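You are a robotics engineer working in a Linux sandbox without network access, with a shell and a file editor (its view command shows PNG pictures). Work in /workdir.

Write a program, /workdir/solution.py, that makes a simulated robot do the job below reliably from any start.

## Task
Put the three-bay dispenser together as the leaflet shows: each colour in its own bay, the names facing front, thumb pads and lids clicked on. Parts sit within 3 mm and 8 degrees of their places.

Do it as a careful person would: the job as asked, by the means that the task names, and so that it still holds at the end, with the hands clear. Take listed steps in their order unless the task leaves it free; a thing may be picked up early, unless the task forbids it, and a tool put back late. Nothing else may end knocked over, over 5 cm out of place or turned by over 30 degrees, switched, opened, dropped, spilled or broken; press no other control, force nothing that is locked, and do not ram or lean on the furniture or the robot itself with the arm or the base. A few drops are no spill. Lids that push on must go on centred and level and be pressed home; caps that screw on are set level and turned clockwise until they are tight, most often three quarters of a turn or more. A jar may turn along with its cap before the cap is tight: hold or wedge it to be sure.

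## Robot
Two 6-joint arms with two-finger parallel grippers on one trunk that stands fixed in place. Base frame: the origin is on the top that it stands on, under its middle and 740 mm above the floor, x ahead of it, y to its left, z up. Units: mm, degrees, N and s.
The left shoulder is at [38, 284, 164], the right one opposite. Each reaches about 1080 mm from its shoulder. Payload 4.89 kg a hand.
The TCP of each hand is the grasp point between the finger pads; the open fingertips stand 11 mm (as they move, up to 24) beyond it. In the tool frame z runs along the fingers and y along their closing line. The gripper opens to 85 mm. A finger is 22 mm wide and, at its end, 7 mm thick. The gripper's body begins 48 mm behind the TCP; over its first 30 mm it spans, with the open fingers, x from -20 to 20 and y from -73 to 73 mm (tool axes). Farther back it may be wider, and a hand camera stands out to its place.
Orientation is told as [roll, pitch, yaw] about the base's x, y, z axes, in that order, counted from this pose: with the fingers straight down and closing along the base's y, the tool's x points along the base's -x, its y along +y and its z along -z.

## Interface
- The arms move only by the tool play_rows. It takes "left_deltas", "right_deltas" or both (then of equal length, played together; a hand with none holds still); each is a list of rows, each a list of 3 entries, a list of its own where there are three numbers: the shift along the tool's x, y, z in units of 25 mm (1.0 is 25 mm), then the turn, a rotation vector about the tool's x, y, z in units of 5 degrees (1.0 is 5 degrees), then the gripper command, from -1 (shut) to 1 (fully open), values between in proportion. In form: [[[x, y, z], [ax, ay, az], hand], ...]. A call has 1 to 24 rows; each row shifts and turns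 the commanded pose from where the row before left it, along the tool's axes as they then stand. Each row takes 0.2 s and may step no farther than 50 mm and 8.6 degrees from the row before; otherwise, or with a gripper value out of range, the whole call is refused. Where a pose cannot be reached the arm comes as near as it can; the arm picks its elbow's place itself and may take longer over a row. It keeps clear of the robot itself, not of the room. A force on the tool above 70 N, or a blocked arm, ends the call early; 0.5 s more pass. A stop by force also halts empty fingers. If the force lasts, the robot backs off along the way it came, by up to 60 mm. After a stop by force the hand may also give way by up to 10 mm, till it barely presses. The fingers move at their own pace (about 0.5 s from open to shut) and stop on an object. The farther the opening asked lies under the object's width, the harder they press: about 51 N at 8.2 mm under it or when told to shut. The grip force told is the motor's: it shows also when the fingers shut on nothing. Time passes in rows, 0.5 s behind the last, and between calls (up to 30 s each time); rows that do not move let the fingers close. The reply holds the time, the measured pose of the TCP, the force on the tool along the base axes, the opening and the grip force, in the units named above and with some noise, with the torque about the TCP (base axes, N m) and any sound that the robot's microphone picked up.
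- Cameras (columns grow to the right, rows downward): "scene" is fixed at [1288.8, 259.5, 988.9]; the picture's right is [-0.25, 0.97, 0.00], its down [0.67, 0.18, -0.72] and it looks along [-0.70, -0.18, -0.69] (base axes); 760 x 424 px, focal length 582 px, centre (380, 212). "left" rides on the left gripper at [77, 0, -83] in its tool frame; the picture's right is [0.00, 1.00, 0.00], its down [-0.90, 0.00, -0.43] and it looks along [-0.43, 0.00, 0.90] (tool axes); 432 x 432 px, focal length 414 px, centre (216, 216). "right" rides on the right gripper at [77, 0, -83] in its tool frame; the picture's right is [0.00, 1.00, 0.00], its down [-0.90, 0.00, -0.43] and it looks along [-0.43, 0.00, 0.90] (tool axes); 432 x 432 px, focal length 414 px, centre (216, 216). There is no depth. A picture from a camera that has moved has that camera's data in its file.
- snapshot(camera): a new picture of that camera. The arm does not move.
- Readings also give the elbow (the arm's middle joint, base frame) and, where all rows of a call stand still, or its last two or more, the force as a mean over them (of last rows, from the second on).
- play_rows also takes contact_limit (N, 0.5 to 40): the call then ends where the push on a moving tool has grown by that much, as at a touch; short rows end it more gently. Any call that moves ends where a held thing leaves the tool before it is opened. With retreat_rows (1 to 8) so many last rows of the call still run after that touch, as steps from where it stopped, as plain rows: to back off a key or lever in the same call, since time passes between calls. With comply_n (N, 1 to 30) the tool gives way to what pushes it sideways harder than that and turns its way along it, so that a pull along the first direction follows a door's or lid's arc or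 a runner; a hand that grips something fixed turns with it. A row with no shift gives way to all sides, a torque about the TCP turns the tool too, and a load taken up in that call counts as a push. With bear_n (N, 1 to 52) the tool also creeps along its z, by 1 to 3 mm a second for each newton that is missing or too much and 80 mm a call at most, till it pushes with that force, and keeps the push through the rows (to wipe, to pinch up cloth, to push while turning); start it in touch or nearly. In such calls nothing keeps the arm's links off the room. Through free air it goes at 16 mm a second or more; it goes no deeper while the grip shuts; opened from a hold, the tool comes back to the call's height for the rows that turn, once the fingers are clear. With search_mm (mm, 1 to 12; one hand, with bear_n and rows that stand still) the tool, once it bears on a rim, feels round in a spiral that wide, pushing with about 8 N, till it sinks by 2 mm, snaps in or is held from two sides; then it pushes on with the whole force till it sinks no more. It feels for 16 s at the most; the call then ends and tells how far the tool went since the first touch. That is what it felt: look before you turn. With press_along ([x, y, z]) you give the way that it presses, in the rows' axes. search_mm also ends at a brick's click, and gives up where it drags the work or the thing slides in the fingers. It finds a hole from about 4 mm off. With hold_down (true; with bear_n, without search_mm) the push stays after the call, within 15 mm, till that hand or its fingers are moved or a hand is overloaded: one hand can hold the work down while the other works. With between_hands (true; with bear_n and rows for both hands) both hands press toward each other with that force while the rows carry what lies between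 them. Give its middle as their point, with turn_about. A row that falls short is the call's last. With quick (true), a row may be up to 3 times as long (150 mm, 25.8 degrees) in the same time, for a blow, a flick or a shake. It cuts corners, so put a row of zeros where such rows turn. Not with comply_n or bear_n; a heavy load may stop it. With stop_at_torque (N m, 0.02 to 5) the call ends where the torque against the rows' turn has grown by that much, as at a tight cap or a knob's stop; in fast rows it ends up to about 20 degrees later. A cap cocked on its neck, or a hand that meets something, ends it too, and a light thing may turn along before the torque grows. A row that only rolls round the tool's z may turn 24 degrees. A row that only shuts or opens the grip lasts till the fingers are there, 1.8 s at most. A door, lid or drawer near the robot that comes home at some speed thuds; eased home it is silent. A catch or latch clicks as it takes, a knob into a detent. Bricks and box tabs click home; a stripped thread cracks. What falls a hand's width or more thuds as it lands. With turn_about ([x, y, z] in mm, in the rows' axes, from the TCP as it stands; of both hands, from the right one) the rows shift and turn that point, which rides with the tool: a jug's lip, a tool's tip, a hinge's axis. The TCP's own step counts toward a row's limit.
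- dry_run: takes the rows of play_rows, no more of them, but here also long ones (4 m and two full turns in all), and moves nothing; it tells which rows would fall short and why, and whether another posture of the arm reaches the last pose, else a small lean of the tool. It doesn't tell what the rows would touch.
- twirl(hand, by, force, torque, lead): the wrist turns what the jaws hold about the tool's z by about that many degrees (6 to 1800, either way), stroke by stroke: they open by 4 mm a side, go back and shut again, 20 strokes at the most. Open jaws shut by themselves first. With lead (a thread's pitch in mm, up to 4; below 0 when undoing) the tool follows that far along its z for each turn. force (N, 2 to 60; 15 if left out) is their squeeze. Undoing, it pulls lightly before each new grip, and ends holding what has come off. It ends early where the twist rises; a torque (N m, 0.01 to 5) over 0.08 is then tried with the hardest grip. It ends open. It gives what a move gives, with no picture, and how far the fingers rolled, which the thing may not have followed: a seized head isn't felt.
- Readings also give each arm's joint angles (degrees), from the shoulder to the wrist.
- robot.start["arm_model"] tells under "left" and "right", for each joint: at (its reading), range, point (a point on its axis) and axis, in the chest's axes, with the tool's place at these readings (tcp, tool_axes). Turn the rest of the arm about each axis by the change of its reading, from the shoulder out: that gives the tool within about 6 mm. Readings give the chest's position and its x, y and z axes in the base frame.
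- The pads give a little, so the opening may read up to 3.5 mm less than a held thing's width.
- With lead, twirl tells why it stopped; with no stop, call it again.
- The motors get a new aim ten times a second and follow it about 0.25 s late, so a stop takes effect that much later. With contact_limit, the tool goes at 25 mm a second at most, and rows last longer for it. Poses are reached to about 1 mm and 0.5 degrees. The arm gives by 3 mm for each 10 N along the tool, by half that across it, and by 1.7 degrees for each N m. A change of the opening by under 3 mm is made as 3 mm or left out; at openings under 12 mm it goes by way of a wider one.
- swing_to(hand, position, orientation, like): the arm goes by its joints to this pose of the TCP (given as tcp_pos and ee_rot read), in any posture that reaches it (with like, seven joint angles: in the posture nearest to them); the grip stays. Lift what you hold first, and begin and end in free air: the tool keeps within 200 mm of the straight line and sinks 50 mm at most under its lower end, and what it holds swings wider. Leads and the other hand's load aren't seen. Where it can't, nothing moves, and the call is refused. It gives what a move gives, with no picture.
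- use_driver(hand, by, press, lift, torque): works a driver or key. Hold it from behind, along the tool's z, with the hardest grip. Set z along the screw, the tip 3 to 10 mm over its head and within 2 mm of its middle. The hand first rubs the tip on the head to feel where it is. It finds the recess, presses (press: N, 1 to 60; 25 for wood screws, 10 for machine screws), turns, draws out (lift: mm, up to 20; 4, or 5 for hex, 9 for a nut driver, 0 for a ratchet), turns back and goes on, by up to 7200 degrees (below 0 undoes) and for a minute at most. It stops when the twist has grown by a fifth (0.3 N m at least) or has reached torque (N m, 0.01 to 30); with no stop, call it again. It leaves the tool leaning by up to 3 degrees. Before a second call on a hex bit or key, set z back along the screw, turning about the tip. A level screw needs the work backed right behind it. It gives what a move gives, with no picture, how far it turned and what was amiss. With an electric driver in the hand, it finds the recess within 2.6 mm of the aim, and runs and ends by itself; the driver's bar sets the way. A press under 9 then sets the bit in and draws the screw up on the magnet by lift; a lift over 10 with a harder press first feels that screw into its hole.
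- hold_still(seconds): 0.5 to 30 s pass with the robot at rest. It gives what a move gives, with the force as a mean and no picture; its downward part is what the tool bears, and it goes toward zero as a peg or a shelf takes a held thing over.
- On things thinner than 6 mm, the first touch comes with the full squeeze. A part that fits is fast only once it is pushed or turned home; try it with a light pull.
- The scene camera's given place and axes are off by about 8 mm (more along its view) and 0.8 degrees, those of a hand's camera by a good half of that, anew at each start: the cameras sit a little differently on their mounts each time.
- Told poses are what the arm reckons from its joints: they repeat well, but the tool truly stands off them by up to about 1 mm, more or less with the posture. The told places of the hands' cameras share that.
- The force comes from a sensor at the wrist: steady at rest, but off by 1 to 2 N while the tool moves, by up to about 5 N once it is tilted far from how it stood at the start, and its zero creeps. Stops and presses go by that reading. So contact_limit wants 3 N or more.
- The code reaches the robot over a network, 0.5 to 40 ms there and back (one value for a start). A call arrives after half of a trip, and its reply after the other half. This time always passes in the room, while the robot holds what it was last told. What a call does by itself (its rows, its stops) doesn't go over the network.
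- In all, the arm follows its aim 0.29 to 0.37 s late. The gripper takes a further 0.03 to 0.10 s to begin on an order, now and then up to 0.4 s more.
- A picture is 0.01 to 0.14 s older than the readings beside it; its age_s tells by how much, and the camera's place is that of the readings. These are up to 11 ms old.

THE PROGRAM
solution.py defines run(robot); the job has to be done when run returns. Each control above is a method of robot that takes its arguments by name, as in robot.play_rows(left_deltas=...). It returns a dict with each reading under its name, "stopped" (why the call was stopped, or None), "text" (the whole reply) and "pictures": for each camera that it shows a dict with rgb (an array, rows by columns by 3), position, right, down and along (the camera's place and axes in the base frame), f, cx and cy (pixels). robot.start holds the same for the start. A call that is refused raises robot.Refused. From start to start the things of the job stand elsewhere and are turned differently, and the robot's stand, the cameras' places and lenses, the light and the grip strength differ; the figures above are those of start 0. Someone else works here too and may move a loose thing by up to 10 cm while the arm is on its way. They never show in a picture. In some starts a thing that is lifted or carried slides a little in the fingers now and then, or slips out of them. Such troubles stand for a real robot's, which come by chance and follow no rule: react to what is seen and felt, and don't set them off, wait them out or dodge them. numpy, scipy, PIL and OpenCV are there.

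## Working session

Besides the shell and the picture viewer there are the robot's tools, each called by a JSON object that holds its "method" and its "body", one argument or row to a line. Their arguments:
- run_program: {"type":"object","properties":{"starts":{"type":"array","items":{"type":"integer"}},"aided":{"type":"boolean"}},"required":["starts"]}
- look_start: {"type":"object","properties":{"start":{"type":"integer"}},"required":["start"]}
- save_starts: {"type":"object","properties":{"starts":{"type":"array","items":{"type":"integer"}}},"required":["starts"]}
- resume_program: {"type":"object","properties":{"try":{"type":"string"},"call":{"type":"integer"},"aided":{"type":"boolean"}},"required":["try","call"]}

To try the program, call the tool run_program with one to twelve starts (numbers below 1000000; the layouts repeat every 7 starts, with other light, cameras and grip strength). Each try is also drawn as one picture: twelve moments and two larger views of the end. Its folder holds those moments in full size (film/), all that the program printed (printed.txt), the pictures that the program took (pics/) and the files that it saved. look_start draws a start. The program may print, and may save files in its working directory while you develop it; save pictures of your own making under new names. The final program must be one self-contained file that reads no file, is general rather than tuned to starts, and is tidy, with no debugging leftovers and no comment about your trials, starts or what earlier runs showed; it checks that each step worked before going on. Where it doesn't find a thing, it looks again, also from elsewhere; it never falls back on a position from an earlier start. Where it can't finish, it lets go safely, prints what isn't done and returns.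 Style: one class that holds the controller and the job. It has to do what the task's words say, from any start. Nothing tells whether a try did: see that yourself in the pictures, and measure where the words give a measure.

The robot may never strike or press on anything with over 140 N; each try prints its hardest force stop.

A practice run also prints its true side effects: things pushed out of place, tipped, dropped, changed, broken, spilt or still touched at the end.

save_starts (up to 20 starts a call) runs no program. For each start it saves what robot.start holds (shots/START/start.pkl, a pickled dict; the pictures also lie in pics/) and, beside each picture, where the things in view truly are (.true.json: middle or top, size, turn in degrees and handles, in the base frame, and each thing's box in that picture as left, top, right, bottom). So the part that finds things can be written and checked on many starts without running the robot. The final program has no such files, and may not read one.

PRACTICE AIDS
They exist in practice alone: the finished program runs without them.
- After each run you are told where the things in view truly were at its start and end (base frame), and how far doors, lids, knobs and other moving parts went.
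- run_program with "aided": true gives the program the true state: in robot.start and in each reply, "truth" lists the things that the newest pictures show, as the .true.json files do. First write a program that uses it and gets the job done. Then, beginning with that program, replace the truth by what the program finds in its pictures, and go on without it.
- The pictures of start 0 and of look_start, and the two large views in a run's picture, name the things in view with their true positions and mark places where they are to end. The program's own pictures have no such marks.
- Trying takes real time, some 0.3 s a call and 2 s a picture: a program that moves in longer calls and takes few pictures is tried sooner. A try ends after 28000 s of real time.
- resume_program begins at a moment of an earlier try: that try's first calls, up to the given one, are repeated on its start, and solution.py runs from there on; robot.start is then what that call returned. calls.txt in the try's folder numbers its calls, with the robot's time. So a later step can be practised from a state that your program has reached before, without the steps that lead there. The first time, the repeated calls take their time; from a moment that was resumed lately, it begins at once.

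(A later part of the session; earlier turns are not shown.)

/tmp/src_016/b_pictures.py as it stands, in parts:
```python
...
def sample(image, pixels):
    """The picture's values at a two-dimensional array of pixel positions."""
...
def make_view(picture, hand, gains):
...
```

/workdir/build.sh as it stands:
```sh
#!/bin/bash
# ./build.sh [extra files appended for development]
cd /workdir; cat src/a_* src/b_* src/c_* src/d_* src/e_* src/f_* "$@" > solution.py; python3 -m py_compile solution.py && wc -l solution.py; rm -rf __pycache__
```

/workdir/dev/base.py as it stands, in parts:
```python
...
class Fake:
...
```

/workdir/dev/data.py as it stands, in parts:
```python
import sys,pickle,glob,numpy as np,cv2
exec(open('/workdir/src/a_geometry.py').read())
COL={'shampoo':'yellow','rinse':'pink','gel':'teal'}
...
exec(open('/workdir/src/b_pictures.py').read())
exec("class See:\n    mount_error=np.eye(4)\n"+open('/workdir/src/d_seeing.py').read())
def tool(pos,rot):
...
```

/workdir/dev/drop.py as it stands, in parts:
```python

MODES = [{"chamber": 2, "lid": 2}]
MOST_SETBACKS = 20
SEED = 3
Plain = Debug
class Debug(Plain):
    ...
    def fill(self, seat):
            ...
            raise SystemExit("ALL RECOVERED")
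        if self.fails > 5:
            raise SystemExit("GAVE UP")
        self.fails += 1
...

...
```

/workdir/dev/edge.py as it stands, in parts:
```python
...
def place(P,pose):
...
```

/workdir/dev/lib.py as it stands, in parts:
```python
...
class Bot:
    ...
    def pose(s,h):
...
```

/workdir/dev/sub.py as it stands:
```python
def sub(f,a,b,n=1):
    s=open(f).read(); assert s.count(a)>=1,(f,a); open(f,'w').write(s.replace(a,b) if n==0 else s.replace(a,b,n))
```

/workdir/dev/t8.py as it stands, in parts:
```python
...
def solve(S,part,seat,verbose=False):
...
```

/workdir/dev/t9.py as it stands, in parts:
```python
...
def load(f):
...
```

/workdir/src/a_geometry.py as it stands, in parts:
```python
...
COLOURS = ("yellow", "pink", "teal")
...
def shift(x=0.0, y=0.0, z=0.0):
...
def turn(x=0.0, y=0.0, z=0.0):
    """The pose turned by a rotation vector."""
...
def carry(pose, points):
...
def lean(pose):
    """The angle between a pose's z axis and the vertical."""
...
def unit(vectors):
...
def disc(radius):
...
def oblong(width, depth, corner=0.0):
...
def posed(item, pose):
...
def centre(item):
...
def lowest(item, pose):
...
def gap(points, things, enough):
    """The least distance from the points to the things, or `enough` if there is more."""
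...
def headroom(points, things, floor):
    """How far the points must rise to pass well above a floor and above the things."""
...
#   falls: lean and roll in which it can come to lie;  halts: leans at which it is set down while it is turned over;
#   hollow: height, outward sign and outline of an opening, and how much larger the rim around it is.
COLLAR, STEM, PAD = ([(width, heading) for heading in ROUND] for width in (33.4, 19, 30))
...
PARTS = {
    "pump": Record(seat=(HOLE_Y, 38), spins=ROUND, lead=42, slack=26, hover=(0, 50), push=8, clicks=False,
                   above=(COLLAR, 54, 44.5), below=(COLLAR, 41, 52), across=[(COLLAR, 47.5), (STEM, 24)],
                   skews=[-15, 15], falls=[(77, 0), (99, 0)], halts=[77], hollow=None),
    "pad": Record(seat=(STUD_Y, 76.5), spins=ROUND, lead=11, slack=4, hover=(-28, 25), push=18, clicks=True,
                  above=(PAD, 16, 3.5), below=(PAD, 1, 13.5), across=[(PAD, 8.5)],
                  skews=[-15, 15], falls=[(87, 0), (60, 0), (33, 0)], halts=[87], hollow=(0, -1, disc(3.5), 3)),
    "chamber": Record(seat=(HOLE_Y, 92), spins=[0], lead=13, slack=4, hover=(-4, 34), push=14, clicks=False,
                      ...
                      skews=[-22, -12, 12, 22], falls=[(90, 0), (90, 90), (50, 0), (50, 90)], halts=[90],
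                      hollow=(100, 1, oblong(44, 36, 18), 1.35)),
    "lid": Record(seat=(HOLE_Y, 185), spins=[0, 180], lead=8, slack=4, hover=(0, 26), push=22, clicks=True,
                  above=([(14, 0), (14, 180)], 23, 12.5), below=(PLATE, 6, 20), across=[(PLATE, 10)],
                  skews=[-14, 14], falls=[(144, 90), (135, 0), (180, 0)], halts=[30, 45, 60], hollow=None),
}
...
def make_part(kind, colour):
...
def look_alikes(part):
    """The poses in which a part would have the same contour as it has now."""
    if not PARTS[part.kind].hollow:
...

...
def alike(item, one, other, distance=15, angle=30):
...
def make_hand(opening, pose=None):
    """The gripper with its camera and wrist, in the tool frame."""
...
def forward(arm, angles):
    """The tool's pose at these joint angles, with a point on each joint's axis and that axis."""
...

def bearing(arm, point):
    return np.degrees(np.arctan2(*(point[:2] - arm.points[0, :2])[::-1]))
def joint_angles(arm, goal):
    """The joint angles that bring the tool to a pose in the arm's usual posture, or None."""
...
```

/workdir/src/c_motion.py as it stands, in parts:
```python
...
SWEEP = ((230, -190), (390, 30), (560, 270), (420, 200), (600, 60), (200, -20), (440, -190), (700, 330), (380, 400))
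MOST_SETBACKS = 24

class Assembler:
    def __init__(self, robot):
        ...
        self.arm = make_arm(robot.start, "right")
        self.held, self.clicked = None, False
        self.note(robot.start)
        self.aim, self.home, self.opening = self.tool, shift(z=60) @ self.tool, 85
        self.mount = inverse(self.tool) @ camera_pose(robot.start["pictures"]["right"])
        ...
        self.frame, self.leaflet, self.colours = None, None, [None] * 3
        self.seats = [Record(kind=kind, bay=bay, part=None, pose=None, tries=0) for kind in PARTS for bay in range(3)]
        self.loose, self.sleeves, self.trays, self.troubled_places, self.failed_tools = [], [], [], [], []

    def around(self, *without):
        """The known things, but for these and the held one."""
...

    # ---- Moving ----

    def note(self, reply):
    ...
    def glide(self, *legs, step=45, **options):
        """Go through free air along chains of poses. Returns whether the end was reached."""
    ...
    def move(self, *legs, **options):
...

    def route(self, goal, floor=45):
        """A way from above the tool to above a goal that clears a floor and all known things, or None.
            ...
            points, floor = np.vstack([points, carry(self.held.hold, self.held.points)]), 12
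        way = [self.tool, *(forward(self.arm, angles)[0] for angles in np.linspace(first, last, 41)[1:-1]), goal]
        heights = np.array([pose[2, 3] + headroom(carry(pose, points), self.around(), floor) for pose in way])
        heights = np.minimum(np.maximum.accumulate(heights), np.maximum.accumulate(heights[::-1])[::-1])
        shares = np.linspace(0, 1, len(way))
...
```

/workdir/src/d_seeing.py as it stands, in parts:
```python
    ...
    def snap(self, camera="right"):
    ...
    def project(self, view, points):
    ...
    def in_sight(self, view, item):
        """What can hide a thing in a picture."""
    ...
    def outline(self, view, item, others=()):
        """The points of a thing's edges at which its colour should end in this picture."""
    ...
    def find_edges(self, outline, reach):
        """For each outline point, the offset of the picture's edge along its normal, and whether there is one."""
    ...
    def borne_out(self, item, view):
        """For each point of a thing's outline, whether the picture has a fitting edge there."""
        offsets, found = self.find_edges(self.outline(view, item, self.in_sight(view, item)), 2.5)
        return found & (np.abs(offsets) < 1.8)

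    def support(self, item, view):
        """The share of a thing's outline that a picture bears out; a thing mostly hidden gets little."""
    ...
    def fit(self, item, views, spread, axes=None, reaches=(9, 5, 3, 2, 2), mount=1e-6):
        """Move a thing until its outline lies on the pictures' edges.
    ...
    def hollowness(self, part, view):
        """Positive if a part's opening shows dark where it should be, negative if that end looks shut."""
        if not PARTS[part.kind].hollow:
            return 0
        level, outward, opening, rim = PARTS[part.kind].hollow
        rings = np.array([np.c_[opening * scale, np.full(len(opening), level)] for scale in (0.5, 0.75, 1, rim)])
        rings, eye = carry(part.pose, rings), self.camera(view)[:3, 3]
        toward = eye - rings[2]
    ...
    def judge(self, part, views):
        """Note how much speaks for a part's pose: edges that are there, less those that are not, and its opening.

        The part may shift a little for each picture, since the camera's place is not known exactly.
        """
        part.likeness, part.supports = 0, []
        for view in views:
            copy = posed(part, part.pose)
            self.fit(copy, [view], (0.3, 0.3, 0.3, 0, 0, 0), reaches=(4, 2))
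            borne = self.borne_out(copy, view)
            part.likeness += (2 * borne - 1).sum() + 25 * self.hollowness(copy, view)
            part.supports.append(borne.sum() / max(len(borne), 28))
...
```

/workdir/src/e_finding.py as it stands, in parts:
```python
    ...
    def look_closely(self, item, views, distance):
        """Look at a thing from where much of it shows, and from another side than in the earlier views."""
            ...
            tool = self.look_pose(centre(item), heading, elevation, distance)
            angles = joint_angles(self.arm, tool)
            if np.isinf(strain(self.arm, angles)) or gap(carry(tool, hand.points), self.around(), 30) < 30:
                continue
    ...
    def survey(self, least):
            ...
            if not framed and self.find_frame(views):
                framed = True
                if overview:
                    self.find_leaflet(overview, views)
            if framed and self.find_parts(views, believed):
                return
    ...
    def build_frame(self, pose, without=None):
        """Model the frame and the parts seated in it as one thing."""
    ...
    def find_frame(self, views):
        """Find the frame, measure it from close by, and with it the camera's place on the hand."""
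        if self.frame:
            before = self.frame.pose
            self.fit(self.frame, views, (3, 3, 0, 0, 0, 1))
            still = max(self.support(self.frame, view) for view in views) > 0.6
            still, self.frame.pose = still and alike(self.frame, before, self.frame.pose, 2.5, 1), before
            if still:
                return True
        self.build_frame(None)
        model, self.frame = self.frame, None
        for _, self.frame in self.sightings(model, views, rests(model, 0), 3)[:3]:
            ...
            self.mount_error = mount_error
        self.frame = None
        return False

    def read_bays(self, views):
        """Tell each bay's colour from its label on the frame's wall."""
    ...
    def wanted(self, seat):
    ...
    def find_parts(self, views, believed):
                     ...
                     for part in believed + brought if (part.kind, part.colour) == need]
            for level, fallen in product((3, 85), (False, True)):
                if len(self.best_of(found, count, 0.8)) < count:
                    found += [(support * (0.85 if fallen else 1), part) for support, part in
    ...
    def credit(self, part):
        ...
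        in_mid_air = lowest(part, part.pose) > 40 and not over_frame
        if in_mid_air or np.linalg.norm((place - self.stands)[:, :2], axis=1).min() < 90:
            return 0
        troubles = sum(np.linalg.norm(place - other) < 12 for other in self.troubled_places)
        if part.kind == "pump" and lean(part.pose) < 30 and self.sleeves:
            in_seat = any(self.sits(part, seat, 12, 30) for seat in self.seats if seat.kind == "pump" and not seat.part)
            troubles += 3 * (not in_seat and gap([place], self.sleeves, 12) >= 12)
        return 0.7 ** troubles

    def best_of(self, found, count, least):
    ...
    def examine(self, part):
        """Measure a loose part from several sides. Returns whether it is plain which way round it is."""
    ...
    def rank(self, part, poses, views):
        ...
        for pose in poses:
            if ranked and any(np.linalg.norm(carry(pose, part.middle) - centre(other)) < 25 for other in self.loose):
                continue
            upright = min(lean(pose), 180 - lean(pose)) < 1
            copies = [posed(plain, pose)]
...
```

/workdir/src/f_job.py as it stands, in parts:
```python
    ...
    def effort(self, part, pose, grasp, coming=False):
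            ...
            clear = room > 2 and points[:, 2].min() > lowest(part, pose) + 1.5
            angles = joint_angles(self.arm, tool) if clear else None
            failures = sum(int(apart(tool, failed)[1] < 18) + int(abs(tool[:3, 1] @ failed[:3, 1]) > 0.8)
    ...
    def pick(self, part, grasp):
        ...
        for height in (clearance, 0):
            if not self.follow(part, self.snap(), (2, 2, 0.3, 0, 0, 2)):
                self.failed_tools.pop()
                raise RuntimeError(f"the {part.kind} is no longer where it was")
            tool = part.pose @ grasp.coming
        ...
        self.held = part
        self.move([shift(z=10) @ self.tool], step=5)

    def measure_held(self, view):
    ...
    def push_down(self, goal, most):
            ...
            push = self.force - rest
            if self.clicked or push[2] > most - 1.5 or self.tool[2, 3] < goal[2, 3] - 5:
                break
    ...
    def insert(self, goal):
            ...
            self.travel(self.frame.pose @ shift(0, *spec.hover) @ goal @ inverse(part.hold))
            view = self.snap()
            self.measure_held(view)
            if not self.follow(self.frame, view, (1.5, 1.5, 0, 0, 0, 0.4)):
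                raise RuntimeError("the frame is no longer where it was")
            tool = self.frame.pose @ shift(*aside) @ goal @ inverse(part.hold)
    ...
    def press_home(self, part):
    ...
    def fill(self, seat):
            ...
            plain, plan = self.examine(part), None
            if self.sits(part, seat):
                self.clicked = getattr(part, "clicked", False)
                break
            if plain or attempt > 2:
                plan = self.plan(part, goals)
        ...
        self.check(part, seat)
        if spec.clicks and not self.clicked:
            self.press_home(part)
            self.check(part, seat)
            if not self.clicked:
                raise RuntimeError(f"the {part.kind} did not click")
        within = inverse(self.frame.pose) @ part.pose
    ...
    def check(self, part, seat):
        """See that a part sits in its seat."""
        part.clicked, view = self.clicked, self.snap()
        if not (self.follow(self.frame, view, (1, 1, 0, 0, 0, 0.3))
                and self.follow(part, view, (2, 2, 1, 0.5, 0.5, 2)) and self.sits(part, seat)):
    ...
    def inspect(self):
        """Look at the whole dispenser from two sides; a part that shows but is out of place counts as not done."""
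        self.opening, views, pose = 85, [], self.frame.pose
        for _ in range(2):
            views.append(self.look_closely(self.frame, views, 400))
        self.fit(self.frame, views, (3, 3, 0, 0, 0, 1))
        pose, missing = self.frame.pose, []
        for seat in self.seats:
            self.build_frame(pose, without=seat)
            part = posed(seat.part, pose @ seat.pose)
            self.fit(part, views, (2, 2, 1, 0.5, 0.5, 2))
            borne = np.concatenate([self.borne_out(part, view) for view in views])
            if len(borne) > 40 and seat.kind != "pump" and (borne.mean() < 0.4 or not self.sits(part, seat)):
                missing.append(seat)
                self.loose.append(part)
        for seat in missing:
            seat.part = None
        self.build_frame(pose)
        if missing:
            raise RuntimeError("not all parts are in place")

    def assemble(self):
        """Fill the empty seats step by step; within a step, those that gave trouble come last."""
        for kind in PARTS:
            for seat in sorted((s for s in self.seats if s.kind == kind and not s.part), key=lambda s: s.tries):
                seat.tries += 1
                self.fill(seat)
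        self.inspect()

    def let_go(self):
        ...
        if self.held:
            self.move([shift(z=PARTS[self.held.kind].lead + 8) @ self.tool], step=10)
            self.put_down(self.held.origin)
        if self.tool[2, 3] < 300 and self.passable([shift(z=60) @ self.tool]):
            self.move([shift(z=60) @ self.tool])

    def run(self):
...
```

```bash
cd /workdir && cp -r src /tmp/src_019 && python3 - <<'EOF'
exec(open('dev/sub.py').read())
A,C,D,E,F=('src/a_geometry.py','src/c_motion.py','src/d_seeing.py','src/e_finding.py','src/f_job.py')
# A. wrist clearance
sub(A,'''def bearing(arm, point):''','''def wrist_points(arm, angles):
    """Points around the forearm and the wrist's housings."""
    tool, joints, _ = forward(arm, angles)
    chain = [*joints[2:5], carry(tool, (0, 0, -242))]
    spine = np.vstack([np.linspace(*ends, count) for *ends, count in zip(chain, chain[1:], (12, 4, 3))])
    return (spine[:, None] + 56 * unit(np.array(list(product((-1, 0, 1), repeat=3))))).reshape(-1, 3)


def bearing(arm, point):''')
sub(C,'''    def route(self, goal, floor=45):''','''    def posture(self, tool):
        """The joint angles for a pose of the tool, or None if there are none that keep the wrist off things."""
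        angles = joint_angles(self.arm, tool)
        return None if angles is None or gap(wrist_points(self.arm, angles), self.around(), 2) < 2 else angles

    def route(self, goal, floor=45):''')
sub(C,'''        way = [self.tool, *(forward(self.arm, angles)[0] for angles in np.linspace(first, last, 41)[1:-1]), goal]
        heights = np.array([pose[2, 3] + headroom(carry(pose, points), self.around(), floor) for pose in way])
''','''        postures = np.linspace(first, last, 41)
        way = [self.tool, *(forward(self.arm, angles)[0] for angles in postures[1:-1]), goal]
        swept = [np.vstack([carry(pose, points), wrist_points(self.arm, angles)]) for pose, angles in zip(way, postures)]
        heights = np.array([pose[2, 3] + headroom(cloud, self.around(), floor) for pose, cloud in zip(way, swept)])
''')
sub(E,'''            angles = joint_angles(self.arm, tool)
            if np.isinf''','''            angles = self.posture(tool)
            if np.isinf''')
sub(F,'''angles = joint_angles(self.arm, tool) if clear else None''','''angles = self.posture(tool) if clear else None''')
# B. look-alikes of a lid, resting
sub(A,'''    if not PARTS[part.kind].hollow:
        return [part.pose]
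    flips = [turn(), turn(y=180)] + ([turn(z=180), turn(x=180)] if part.kind == "chamber" else [])
    return [part.pose @ shift(*part.middle) @ flip @ shift(*-part.middle) for flip in flips]
''','''    waist = PARTS[part.kind].waist
    if not waist:
        return [part.pose]
    flips = [turn(), turn(y=180)] + ([turn(z=180), turn(x=180)] if part.kind == "chamber" else [])
    return [part.pose @ shift(z=waist) @ flip @ shift(z=-waist) for flip in flips]
''')
sub(A,'''would have the same contour as''','''would have much the same contour as''')
sub(A,'''halts=[77], hollow=None),''','''halts=[77], waist=None, hollow=None),''')
sub(A,'''halts=[87], hollow=(0, -1, disc(3.5), 3)),''','''halts=[87], waist=8.5,
                  hollow=(0, -1, disc(3.5), 3)),''')
sub(A,'''                      hollow=(100, 1, oblong(44, 36, 18), 1.35)),''','''                      waist=50, hollow=(100, 1, oblong(44, 36, 18), 1.35)),''')
sub(A,'''halts=[30, 45, 60], hollow=None),''','''halts=[30, 45, 60], waist=8.6, hollow=None),''')
sub(A,'''#   hollow: height,''','''#   waist: the height about which it can be turned upside down and look much the same;
#   hollow: height,''')
sub(D,'''        """Note how much speaks for a part's pose: edges that are there, less those that are not, and its opening.

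        The part may shift a little for each picture, since the camera's place is not known exactly.
        """
        part.likeness, part.supports = 0, []
''','''        """Note how much speaks for a part's pose: its edges, its opening, and that it rests on something.

        The part may shift a little for each picture, since the camera's place is not known exactly.
        """
        air = gap(carry(part.pose, part.points), self.around(), min(12, lowest(part, part.pose) - 4))
        part.likeness, part.supports = -4 * max(0, air - 2), []
''')
sub(D,'''        offsets, found = self.find_edges(self.outline(view, item, self.in_sight(view, item)), 2.5)
        return found & (np.abs(offsets) < 1.8)
''','''        outline = self.outline(view, item, self.in_sight(view, item))
        offsets, found = self.find_edges(outline, 2.5)
        if item.kind == "lid" and found.any():
            # A chamber's bare rim has the outline of a lid, but is not white within.
            within = 0.75 * outline.pixels + 0.25 * self.project(view, centre(item))
            found &= sample(view.maps["white"], within[None])[0] > 0.1
        return found & (np.abs(offsets) < 1.8)
''')
# G. second look
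sub(F,'''            if not self.follow(part, self.snap(), (2, 2, 0.3, 0, 0, 2)):
                self.failed_tools.pop()
''','''            view = self.snap()
            if not self.follow(part, view, (2, 2, 0.3, 0, 0, 2)) and (height or self.support(part, view) < 0.2):
                self.failed_tools.pop()
''')
# F. tolerant lifts
sub(F,'''        self.move([shift(z=10) @ self.tool], step=5)
''','''        self.glide([shift(z=10) @ self.tool], step=5)
''')
sub(F,'''            self.move([shift(z=PARTS[self.held.kind].lead + 8) @ self.tool], step=10)
''','''            self.glide([shift(z=PARTS[self.held.kind].lead + 8) @ self.tool], step=10)
''')
sub(F,'''            self.move([shift(z=60) @ self.tool])
''','''            self.glide([shift(z=60) @ self.tool])
''')
EOF
cat > /tmp/wr.py <<'EOF'
exec(open('/workdir/dev/t9.py').read().split("if __name__=='__main__':\n  for f")[0])
for run,shots in (('019_start7',[71,103,109]),):
    d=pickle.load(open(f'/workdir/runs/{run}/data.pkl','rb'))
    for n in shots:
        fs=sorted(glob.glob(f'runs/{run}/state*.pkl'),key=lambda f:int(f.split('state')[1][:-4]))
        S,part=load(fs[1] if n==71 else fs[-1])
        for dz in (0,15,25,35,45):
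            tool=shift(z=-dz)@d[n]['tool']; a=joint_angles(S.arm,tool); w=wrist_points(S.arm,a)
            print(run,n,dz,'frame %.0f leaflet %.0f'%(gap(w,[S.frame],60),gap(w,[S.leaflet],60)))
# all poses that did not collide
for run in ['019_start%d'%i for i in (1,2,4,8,9)]:
    d=pickle.load(open(f'/workdir/runs/{run}/data.pkl','rb')); S=Assembler(Fake(int(run.split('start')[1])%7))
    fs=sorted(glob.glob(f'runs/{run}/state*.pkl'),key=lambda f:int(f.split('state')[1][:-4]))
    if not fs: continue
    S,part=load(fs[-1]); g=[]
    for sh in d:
        a=joint_angles(S.arm,sh['tool'])
        if a is not None: g.append((round(gap(wrist_points(S.arm,a),[S.frame,S.leaflet],60)),sh['caller'],round(sh['t'])))
    print(run,sorted(g)[:6])
EOF
python3 /tmp/wr.py
```

```text
019_start7 71 0 frame 10 leaflet 60
019_start7 71 15 frame -5 leaflet 60
019_start7 71 25 frame -8 leaflet 60
019_start7 71 35 frame -14 leaflet 60
019_start7 71 45 frame -14 leaflet 60
019_start7 103 0 frame 2 leaflet 60
019_start7 103 15 frame -5 leaflet 60
019_start7 103 25 frame -7 leaflet 60
019_start7 103 35 frame -14 leaflet 60
019_start7 103 45 frame -14 leaflet 60
019_start7 109 0 frame -4 leaflet 60
019_start7 109 15 frame -4 leaflet 60
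019_start7 109 25 frame -14 leaflet 60
019_start7 109 35 frame -15 leaflet 60
019_start7 109 45 frame -15 leaflet 60
019_start1 [(36, 'pick', 274), (42, 'pick', 631), (50, 'pick', 904), (54, 'pick', 720), (60, 'check', 105), (60, 'check', 156)]
019_start4 [(-19, 'pick', 633), (4, 'pick', 1229), (11, 'pick', 1223), (23, 'pick', 629), (41, 'pick', 591), (60, 'check', 124)]
019_start8 [(51, 'pick', 839), (54, 'pick', 289), (60, 'check', 108), (60, 'check', 159), (60, 'check', 212), (60, 'check', 253)]
019_start9 [(52, 'pick', 740), (52, 'pick', 786), (60, 'check', 106), (60, 'check', 243), (60, 'check', 312), (60, 'check', 359)]
```

```bash
cd /workdir && python3 - <<'EOF'
exec(open('dev/sub.py').read())
import re
A,C,D,E,F=('src/a_geometry.py','src/c_motion.py','src/d_seeing.py','src/e_finding.py','src/f_job.py')
sub(C,'''        self.held, self.clicked = None, False
        self.note(robot.start)
''','''        self.seats = [Record(kind=kind, bay=bay, part=None, pose=None, tries=0, clicked=False)
                      for kind in PARTS for bay in range(3)]
        self.seat, self.held = self.seats[0], None
        self.note(robot.start)
''')
sub(C,'''        self.seats = [Record(kind=kind, bay=bay, part=None, pose=None, tries=0) for kind in PARTS for bay in range(3)]
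''','')
sub(C,'''    # ---- Moving ----
''','''    def taken(self, place):
        """Whether a known part, loose or seated, has its middle near a place."""
        seated = [posed(seat.part, self.frame.pose @ seat.pose) for seat in self.seats if seat.part]
        return any(np.linalg.norm(place - centre(part)) < 20 for part in seated + self.loose)

    # ---- Moving ----
''')
sub(C,'MOST_SETBACKS = 24','MOST_SETBACKS = 30')
sub(F,'''            if self.sits(part, seat):
                self.clicked = getattr(part, "clicked", False)
                break
''','''            if self.sits(part, seat):
                break
''')
sub(F,'''        part.clicked, view = self.clicked, self.snap()
''','''        view = self.snap()
''')
sub(F,'''        if spec.clicks and not self.clicked:
            self.press_home(part)
            self.check(part, seat)
            if not self.clicked:
''','''        if spec.clicks and not seat.clicked:
            self.press_home(part)
            self.check(part, seat)
            if not seat.clicked:
                self.troubled_places.append(centre(part))
''')
for f in (C,F):
    s=open(f).read().replace('self.clicked','self.seat.clicked'); open(f,'w').write(s)
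s=open('dev/debug.py').read().replace('self.clicked','self.seat.clicked'); open('dev/debug.py','w').write(s)
sub(F,'''        """Look at the whole dispenser from two sides; a part that shows but is out of place counts as not done."""
        self.opening, views, pose = 85, [], self.frame.pose
        for _ in range(2):
            views.append(self.look_closely(self.frame, views, 400))
        self.fit(self.frame, views, (3, 3, 0, 0, 0, 1))
        pose, missing = self.frame.pose, []
        for seat in self.seats:
            self.build_frame(pose, without=seat)
            part = posed(seat.part, pose @ seat.pose)
            self.fit(part, views, (2, 2, 1, 0.5, 0.5, 2))
            borne = np.concatenate([self.borne_out(part, view) for view in views])
            if len(borne) > 40 and seat.kind != "pump" and (borne.mean() < 0.4 or not self.sits(part, seat)):
                missing.append(seat)
                self.loose.append(part)
        for seat in missing:
            seat.part = None
        self.build_frame(pose)
        if missing:
            raise RuntimeError("not all parts are in place")
''','''        """Look at the whole dispenser from two sides."""
        self.opening, views = 85, []
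        for _ in range(2):
            views.append(self.look_closely(self.frame, views, 400))
        self.fit(self.frame, views, (3, 3, 0, 0, 0, 1))
        self.review_seats(views, ("pad", "chamber", "lid"), 3)
        if not all(seat.part for seat in self.seats):
            raise RuntimeError("not all parts are in place")
''')
sub(F,'''        """Fill the empty seats step by step; within a step, those that gave trouble come last."""
        for kind in PARTS:
            for seat in sorted((s for s in self.seats if s.kind == kind and not s.part), key=lambda s: s.tries):
                seat.tries += 1
                self.fill(seat)
''','''        """Fill the empty seats step by step; within a step, one that keeps giving trouble waits for the others."""
        for kind in PARTS:
            empty = [seat for seat in self.seats if seat.kind == kind and not seat.part]
            for self.seat in sorted(empty, key=lambda seat: seat.tries // 4):
                self.seat.tries += 1
                self.fill(self.seat)
''')
sub(E,'''    def read_bays(self, views):''','''    def review_seats(self, views, kinds, distance):
        """Count a seat as empty again if its part should show in the pictures but is not in its place."""
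        pose, emptied = self.frame.pose, []
        for seat in self.seats:
            if seat.part and seat.kind in kinds:
                self.build_frame(pose, without=seat)
                part = posed(seat.part, pose @ seat.pose)
                self.fit(part, views, (2, 2, 1, 0.5, 0.5, 2))
                borne = np.concatenate([self.borne_out(part, view) for view in views])
                if len(borne) > 40 and (borne.mean() < 0.4 or not self.sits(part, seat, distance)):
                    emptied.append(seat)
        for seat in emptied:
            seat.part = None
        self.build_frame(pose)

    def read_bays(self, views):''')
sub(E,'''                framed = True
                if overview:
''','''                framed = True
                self.review_seats(views, ("chamber",), 8)
                if overview:
''')
sub(E,'''        if self.frame:
            before = self.frame.pose
            self.fit(self.frame, views, (3, 3, 0, 0, 0, 1))
            still = max(self.support(self.frame, view) for view in views) > 0.6
            still, self.frame.pose = still and alike(self.frame, before, self.frame.pose, 2.5, 1), before
            if still:
                return True
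        self.build_frame(None)
''','''        known = self.frame
        if known:
            before = known.pose
            self.fit(known, views, (3, 3, 0, 0, 0, 1))
            still = max(self.support(known, view) for view in views) > 0.5
            still, known.pose = still and alike(known, before, known.pose, 2.5, 1), before
            if still:
                return True
        self.build_frame(None)
''')
sub(E,'''        self.frame = None
        return False
''','''        self.frame = known
        return False
''')
sub(E,'''            for level, fallen in product((3, 85), (False, True)):
''','''            for level, fallen in product((3, 85, 192) if need[0] == "lid" else (3, 85), (False, True)):
''')
sub(E,'''        if in_mid_air or np.linalg.norm((place - self.stands)[:, :2], axis=1).min() < 90:
''','''        if in_mid_air or self.taken(place) or np.linalg.norm((place - self.stands)[:, :2], axis=1).min() < 90:
''')
sub(E,'''            if ranked and any(np.linalg.norm(carry(pose, part.middle) - centre(other)) < 25 for other in self.loose):
                continue
''','')
sub(D,'''            borne = self.borne_out(copy, view)
            part.likeness +=''','''            borne = self.borne_out(copy, view) & (not self.taken(centre(part)))
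            part.likeness +=''')
EOF
grep -n "loose" src/*.py | cut -c1-170; ./build.sh; awk 'length>120' solution.py
```

```text
src/c_motion.py:23:        self.loose, self.sleeves, self.trays, self.troubled_places, self.failed_tools = [], [], [], [], []
src/c_motion.py:27:        return [item for item in (self.frame, self.leaflet, *self.sleeves, *self.loose)
src/c_motion.py:31:        """Whether a known part, loose or seated, has its middle near a place."""
src/c_motion.py:33:        return any(np.linalg.norm(place - centre(part)) < 20 for part in seated + self.loose)
src/e_finding.py:33:        believed, self.loose = self.loose, []
src/e_finding.py:165:        """Look for a loose part for each empty seat. Returns whether all are found and none is in doubt.
src/e_finding.py:169:        empty, self.loose = [seat for seat in self.seats if not seat.part], []
src/e_finding.py:183:            self.loose += self.best_of(found, count, 0.1)
src/e_finding.py:185:            self.sleeves = [make_sleeve(part) for part in self.loose if part.kind == "pump" and lean(part.pose) < 1]
src/e_finding.py:186:            groups = [[part for part in self.loose if part.kind in kinds] for kinds in TRAYS]
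src/e_finding.py:188:        return sum(part.trust >= 0.45 for part in self.loose) == len(needs)
src/e_finding.py:214:        """Measure a loose part from several sides. Returns whether it is plain which way round it is."""
src/e_finding.py:242:        known, self.loose = self.loose, [other for other in self.loose if other is not part]
src/e_finding.py:254:        self.loose = known
src/f_job.py:209:        parts = [part for part in self.loose if (part.kind, part.colour) == self.wanted(seat)
src/f_job.py:244:        self.loose = [other for other in self.loose if other is not part]
1423 solution.py
        swept = [np.vstack([carry(pose, points), wrist_points(self.arm, angles)]) for pose, angles in zip(way, postures)]
```

```bash
cd /workdir && python3 - <<'EOF'
exec(open('dev/sub.py').read())
A,C,D,E,F=('src/a_geometry.py','src/c_motion.py','src/d_seeing.py','src/e_finding.py','src/f_job.py')
sub(E,'for view in views) > 0.5\n','for view in views) > 0.6\n')
sub(C,'''        swept = [np.vstack([carry(pose, points), wrist_points(self.arm, angles)]) for pose, angles in zip(way, postures)]
        heights = np.array([pose[2, 3] + headroom(cloud, self.around(), floor) for pose, cloud in zip(way, swept)])
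''','''        heights = [pose[2, 3] + headroom(np.vstack([carry(pose, points), wrist_points(self.arm, angles)]),
                                         self.around(), floor) for pose, angles in zip(way, postures)]
''')
sub(D,'''        air = gap(carry(part.pose, part.points), self.around(), min(12, lowest(part, part.pose) - 4))
        part.likeness, part.supports = -4 * max(0, air - 2), []
''','''        foot = lowest(part, part.pose)
        in_air = gap(carry(part.pose, part.points), self.around(), foot - 4) - 2
        part.likeness, part.supports = -4 * np.clip(max(in_air, -foot), 0, 10), []
''')
EOF
cat > dev/t11.py <<'EOF'
# replay examine() on the recorded close looks: t11.py kind run [run ...]
exec(open('/workdir/dev/base.py').read())
kind=sys.argv[1]
class Out(Exception): pass
for run in sys.argv[2:]:
    d=pickle.load(open(f'/workdir/runs/{run}/data.pkl','rb')); groups=[]
    for n,sh in enumerate(d):
        m=[m for m in sh['marks'] if m[0]==kind]
        if sh['caller']=='look_closely' and m:
            if groups and groups[-1][0] is m[-1][2] or groups and np.array_equal(groups[-1][0],m[-1][2]) and groups[-1][2][-1]==n-1: groups[-1][2].append(n)
            else: groups.append((m[-1][2],m[-1][1],[n]))
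    for pose,colour,ns in groups:
        sh=d[ns[-1]]; S=Assembler(Fake(int(run.split('start')[1])%7)); S.mount_error,S.gains=sh['mount_error'],sh['gains']
        S.colours=COLOURS; part=posed(make_part(kind,colour),pose)
        fr=[p for k,c,p in sh['around'] if k=='frame'][0]
        done={'pump':[],'pad':['pump'],'chamber':['pump','pad'],'lid':['pump','pad','chamber']}[kind]
        for s in S.seats:
            if s.kind in done: s.part=make_part(*S.wanted(s)); s.pose=S.seat_pose(s)
        S.build_frame(fr)
        S.loose=[part]+[posed(make_part(k,c),p) for k,c,p in sh['around'] if k in PARTS and not np.array_equal(p,pose)]
        vs=[make_view(d[n]['picture'],make_hand(d[n]['width'],d[n]['tool']),S.gains) for n in ns]; used=[]; last=[]
        def look(item,views,dist):
            if len(views)>=len(vs): raise Out
            used.append(1); return vs[len(views)]
        S.look_closely=look; rank=S.rank
        def rk(*a):
            r=rank(*a); last[:]=r; return r
        S.rank=rk
        try: res=S.examine(part)
        except Out: res='more'
        except RuntimeError: res='lost'
        rival=max([c.likeness for c in last if not alike(part,c.pose,last[0].pose,10,7)],default=-99)
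        T=[t for n in ns for t in d[n]['truth'] if kind in t['name'].split()[-1]]
        t=min(T,key=lambda t:np.linalg.norm(centre(part)-t['centre'])) if T else None
        print(run[4:],ns,len(used),res,'best %.0f rival %.0f'%(last[0].likeness,rival),np.array(last[0].supports),'lean %.0f'%lean(part.pose),t and (t['tilt'],(centre(part)-t['centre']).round().tolist()),flush=True)
EOF
(python3 dev/t11.py lid 019_start1 019_start11 019_start2 > /tmp/o1 2>&1 &  python3 dev/t11.py lid 019_start10 019_start8 019_start4 > /tmp/o2 2>&1; wait); cat /tmp/o1 /tmp/o2
```

```text
start1 [85, 86] 2 True best 124 rival 86 [1.   0.93] lean 0 (0, [-0.0, -0.0, 0.0])
start1 [91, 92] 2 True best 112 rival 89 [1.   0.84] lean 0 (0, [0.0, -0.0, 0.0])
start1 [98, 99] 2 True best 134 rival 89 [1. 1.] lean 0 (0, [-0.0, 0.0, 1.0])
start1 [105, 106] 2 True best 124 rival 97 [0.98 1.  ] lean 0 (0, [1.0, -0.0, 0.0])
start1 [113, 114] 2 True best 125 rival 83 [0.94 1.  ] lean 0 (0, [-0.0, 0.0, -0.0])
start1 [119, 120] 2 True best 131 rival 104 [1. 1.] lean 0 (0, [1.0, -0.0, 1.0])
start1 [124, 125, 126] 3 True best 196 rival 164 [0.98 1.   1.  ] lean 0 (0, [1.0, -0.0, 0.0])
start1 [130, 131] 2 True best 128 rival 84 [1.   0.96] lean 0 (0, [0.0, 0.0, 0.0])
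start11 [92, 93] 2 True best 128 rival 51 [0.83 0.96] lean 0 (0, [0.0, 1.0, 0.0])
start11 [98, 99] 2 True best 143 rival 57 [1.   0.98] lean 0 (0, [-1.0, 1.0, 0.0])
start11 [104, 105] 2 True best 133 rival 91 [1. 1.] lean 0 (0, [-0.0, 1.0, -0.0])
start11 [111, 112] 2 True best 138 rival 61 [1. 1.] lean 180 (180, [0.0, 1.0, -2.0])
start11 [117, 118] 2 True best 134 rival 110 [1. 1.] lean 180 (180, [-0.0, 1.0, -2.0])
start11 [126, 127] 2 True best 136 rival 103 [1. 1.] lean 179 (180, [-0.0, 1.0, -2.0])
start11 [133, 134] 2 True best 134 rival 86 [1. 1.] lean 180 (180, [0.0, 1.0, -2.0])
start11 [141, 142] 2 True best 134 rival 84 [1. 1.] lean 180 (180, [-0.0, 0.0, -2.0])
start11 [149, 150] 2 True best 134 rival 86 [1. 1.] lean 180 (180, [0.0, 1.0, -2.0])
start2 [79, 80] 2 True best 134 rival 105 [1. 1.] lean 0 (0, [-0.0, -0.0, -0.0])
start2 [85, 86] 2 True best 132 rival 98 [1. 1.] lean 0 (0, [-0.0, 0.0, -0.0])
start2 [92, 93] 2 True best 141 rival 91 [1.   0.97] lean 0 (0, [-0.0, 0.0, 1.0])
start2 [99, 100] 2 True best 132 rival 90 [1. 1.] lean 0 (0, [-0.0, -1.0, -1.0])
start2 [105, 106] 2 True best 133 rival 85 [1. 1.] lean 0 (0, [0.0, 0.0, -2.0])
start10 [84, 85] 2 more best 131 rival 117 [0.91 1.  ] lean 0 (0, [-0.0, 1.0, 1.0])
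start10 [91, 92] 2 True best 136 rival 87 [1. 1.] lean 180 (180, [-0.0, 1.0, -1.0])
start10 [97, 98] 2 True best 133 rival 74 [1. 1.] lean 180 None
start10 [106, 107, 108] 3 True best 216 rival 167 [0.99 1.   1.  ] lean 180 (180, [-1.0, 1.0, -2.0])
start10 [116, 117] 2 True best 127 rival 12 [0.97 0.85] lean 144 (144, [-1.0, 1.0, -1.0])
start10 [125, 126] 2 True best 129 rival 15 [0.99 0.83] lean 144 (144, [-1.0, 0.0, -1.0])
start10 [134, 135] 2 True best 120 rival 9 [0.95 0.82] lean 144 (144, [-1.0, 1.0, -1.0])
start8 [103, 104] 2 True best 135 rival 58 [0.93 0.98] lean 0 (0, [1.0, -0.0, 0.0])
start8 [109, 110] 2 True best 131 rival 88 [0.87 1.  ] lean 0 (0, [0.0, -0.0, 0.0])
start8 [116, 117] 2 True best 136 rival 58 [0.98 0.86] lean 0 (0, [0.0, 0.0, -0.0])
start8 [122, 123] 2 True best 133 rival 87 [1. 1.] lean 0 (0, [0.0, 0.0, -1.0])
start8 [129, 130] 2 True best 123 rival 53 [0.9  0.93] lean 0 (0, [0.0, -0.0, 0.0])
start4 [104, 105] 2 True best 133 rival 66 [1. 1.] lean 0 (0, [1.0, 0.0, -0.0])
start4 [110, 111] 2 True best 131 rival 87 [1. 1.] lean 0 (0, [-0.0, 1.0, -1.0])
start4 [116, 117] 2 True best 133 rival 91 [1. 1.] lean 0 (0, [-0.0, 0.0, -1.0])
start4 [123, 124] 2 True best 130 rival 75 [1.   0.98] lean 0 (0, [-0.0, 0.0, -0.0])
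start4 [130] 1 lost best 3 rival 0 [0.11] lean 135 (54, [-60.0, -176.0, -1.0])
start4 [135, 136] 2 more best 7 rival 5 [0.07 0.46] lean 144 (0, [20.0, 17.0, -102.0])
start4 [141, 142, 143, 144] 2 True best 109 rival 79 [1.   0.79] lean 54 (54, [0.0, -0.0, 0.0])
start4 [151, 152] 2 more best 108 rival 89 [0.82 1.  ] lean 55 (54, [1.0, 0.0, -1.0])
```

```bash
cd /workdir && (python3 dev/t10.py 019_start3:999 019_start3:1018 019_start3:1270 > /tmp/o1 2>&1 & python3 dev/t10.py 019_start9:800 019_start9:863 019_start9:925 019_start1:838 > /tmp/o2 2>&1; wait); cat /tmp/o1 /tmp/o2
```

```text
019_start3 3 True 36s [([599.0, 248.0, 16.0], 0, 1.0, 'err 2'), ([661.0, 311.0, 16.0], 0, 1.0, 'err 2'), ([383.0, 46.0, 205.0], 0, 1.0, 'err 1')]
019_start3 4 True 48s [([599.0, 248.0, 16.0], 0, 1.0, 'err 2'), ([661.0, 311.0, 16.0], 0, 1.0, 'err 2'), ([383.0, 45.0, 205.0], 0, 1.0, 'err 1')]
019_start3 5 True 6s [([599.0, 248.0, 16.0], 0, 1.0, 'err 2'), ([661.0, 311.0, 16.0], 0, 1.0, 'err 2'), ([331.0, -80.0, 15.0], 0, 0.8, 'err 71')]
019_start9 3 True 37s [([681.0, 219.0, 15.0], 0, 1.0, 'err 3'), ([616.0, 153.0, 16.0], 0, 1.0, 'err 1'), ([370.0, 43.0, 204.0], 0, 1.0, 'err 1')]
019_start9 4 True 53s [([681.0, 219.0, 15.0], 0, 1.0, 'err 3'), ([616.0, 153.0, 16.0], 0, 1.0, 'err 1'), ([370.0, 43.0, 204.0], 0, 1.0, 'err 1')]
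019_start9 4 True 5s [([681.0, 219.0, 15.0], 0, 1.0, 'err 3'), ([616.0, 153.0, 16.0], 0, 1.0, 'err 1'), ([268.0, -55.0, 15.0], 0, 0.83, 'err 72')]
019_start1 3 True 4s [([551.0, 139.0, 15.0], 0, 1.0, 'err 4')]
```

```bash
cd /workdir && python3 - <<'EOF'
exec(open('dev/sub.py').read())
A,C,D,E,F=('src/a_geometry.py','src/c_motion.py','src/d_seeing.py','src/e_finding.py','src/f_job.py')
sub(E,'''        troubles = sum(np.linalg.norm(place - other) < 12 for other in self.troubled_places)
        if part.kind == "pump" and lean(part.pose) < 30 and self.sleeves:
            in_seat = any(self.sits(part, seat, 12, 30) for seat in self.seats if seat.kind == "pump" and not seat.part)
            troubles += 3 * (not in_seat and gap([place], self.sleeves, 12) >= 12)
        return 0.7 ** troubles
''','''        doubts = sum(np.linalg.norm(place - other) < 12 for other in self.troubled_places)
        if not any(self.sits(part, seat, 12, 30) for seat in self.seats if seat.kind == part.kind):
            doubts += gap([place], [self.frame], 7) < 7
            if part.kind == "pump" and lean(part.pose) < 30 and self.sleeves:
                doubts += 3 * (gap([place], self.sleeves, 12) >= 12)
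        return 0.7 ** doubts
''')
EOF
(python3 dev/t10.py 019_start3:1270 018_start1:267 > /tmp/o1 2>&1 & python3 dev/t10.py  019_start9:925 018_start6:193 > /tmp/o2 2>&1; wait); cat /tmp/o1 /tmp/o2
cat > /tmp/top.py <<'EOF'
exec(open('/workdir/dev/t9.py').read().split("if __name__=='__main__':\n  for f")[0])
for run,pos,yw in (('019_start3',(384,46),48),('019_start9',(369,43),33),('019_start9',(359,30),72)):
    S,part=load(sorted(glob.glob(f'runs/{run}/state*.pkl'),key=lambda f:int(f.split('state')[1][:-4]))[-1])
    part.pose=shift(*pos,192)@turn(z=yw); seat=[s for s in S.seats if not s.part][0]
    print(run,solve(S,part,seat))
EOF
python3 /tmp/top.py; (python3 dev/t11.py chamber 019_start1 019_start6 > /tmp/o1 2>&1 &  python3 dev/t11.py pad 019_start11 018_start2 018_start3 > /tmp/o2 2>&1; wait); cat /tmp/o1 /tmp/o2
```

```text
019_start3 5 True 56s [([599.0, 248.0, 16.0], 0, 1.0, 'err 2'), ([661.0, 311.0, 16.0], 0, 1.0, 'err 2'), ([383.0, 46.0, 205.0], 0, 1.0, 'err 1')]
018_start1 3 False 19s [([263.0, -63.0, 118.0], 0, 0.25, 'err 51')]
019_start9 4 True 50s [([681.0, 219.0, 15.0], 0, 1.0, 'err 3'), ([616.0, 153.0, 16.0], 0, 1.0, 'err 1'), ([370.0, 43.0, 204.0], 0, 1.0, 'err 1')]
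018_start6 3 False 15s [([324.0, -30.0, 118.0], 0, 0.22, 'err 54')]
019_start3 (True, [])
019_start9 (True, [])
019_start9 (True, [])
start1 [53, 54] 2 True best 264 rival 209 [0.97 0.85] lean 0 (0, [0.0, -0.0, 1.0])
start1 [60, 61] 2 True best 336 rival 280 [1. 1.] lean 0 (0, [0.0, -0.0, 1.0])
start1 [67, 68] 2 True best 306 rival 251 [0.99 1.  ] lean 0 (0, [0.0, -1.0, 1.0])
start1 [73, 74] 2 True best 298 rival 242 [0.97 1.  ] lean 0 (0, [-0.0, 0.0, 1.0])
start1 [79, 80] 2 True best 315 rival 261 [1.   0.99] lean 0 (0, [0.0, -0.0, 1.0])
start6 [48, 49] 2 True best 246 rival 187 [0.91 0.84] lean 0 (0, [0.0, -0.0, 0.0])
start6 [55, 56] 2 True best 336 rival 280 [1. 1.] lean 0 (0, [0.0, -1.0, 1.0])
start6 [61, 62] 2 True best 301 rival 246 [0.99 0.98] lean 0 (0, [1.0, 0.0, 1.0])
start6 [67, 68] 2 True best 284 rival 229 [0.92 0.99] lean 0 (0, [0.0, 0.0, 0.0])
start6 [76, 77, 78, 79] 2 lost best -63 rival -74 [0.27 0.36] lean 90 (90, [-33.0, -95.0, 3.0])
start6 [85, 86, 87, 88] 4 False best 461 rival 458 [0.99 0.99 1.   1.  ] lean 90 (90, [0.0, -0.0, -1.0])
start6 [94, 95, 96, 97] 4 True best 446 rival 423 [1.   1.   0.98 0.9 ] lean 90 (90, [0.0, -0.0, -1.0])
start6 [101, 102] 2 True best 154 rival 112 [0.7  0.91] lean 90 (90, [1.0, -0.0, -1.0])
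start11 [26, 27] 2 True best 80 rival 24 [1. 1.] lean 0 (0, [-0.0, 1.0, -0.0])
start11 [33, 34] 2 True best 80 rival 18 [1. 1.] lean 0 (0, [0.0, 0.0, 0.0])
start11 [40, 41] 2 True best 74 rival 22 [0.97 0.97] lean 0 (0, [0.0, 1.0, -0.0])
start11 [46, 47] 2 True best 76 rival 24 [0.97 1.  ] lean 0 (0, [-0.0, 0.0, -0.0])
start11 [53, 54] 2 True best 78 rival 26 [1. 1.] lean 0 (0, [0.0, 1.0, -0.0])
start2 [58, 59] 2 True best 72 rival 18 [0.95 0.97] lean 0 (0, [-0.0, 0.0, 0.0])
start2 [65, 66] 2 True best 78 rival 26 [1. 1.] lean 0 (0, [0.0, 1.0, -0.0])
start2 [72, 73] 2 True best 74 rival 20 [1.   0.95] lean 0 (0, [-0.0, 1.0, -0.0])
start2 [78, 79] 2 True best 72 rival 20 [0.95 0.97] lean 0 (0, [-0.0, 1.0, -1.0])
start2 [85, 86] 2 True best 72 rival 18 [0.95 0.97] lean 0 (0, [-1.0, 0.0, -1.0])
start2 [92, 93] 2 True best 80 rival 27 [1. 1.] lean 0 (0, [0.0, 0.0, -1.0])
start2 [99, 100] 2 True best 74 rival 24 [0.97 0.97] lean 0 (0, [0.0, 1.0, -0.0])
```

```bash
cd /workdir && python3 - <<'EOF'
exec(open('dev/sub.py').read())
sub('dev/drop.py','''MODES = [{"chamber": 2, "lid": 2}]''','''MODES = [{"pump": 1, "chamber": 2, "lid": 1}]''')
sub('dev/drop.py','SEED = 3','SEED = 4')
sub('dev/drop.py','self.fails > 5','self.fails > 7')
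EOF
./build.sh dev/debug.py dev/drop.py
```

```text
1664 solution.py
```

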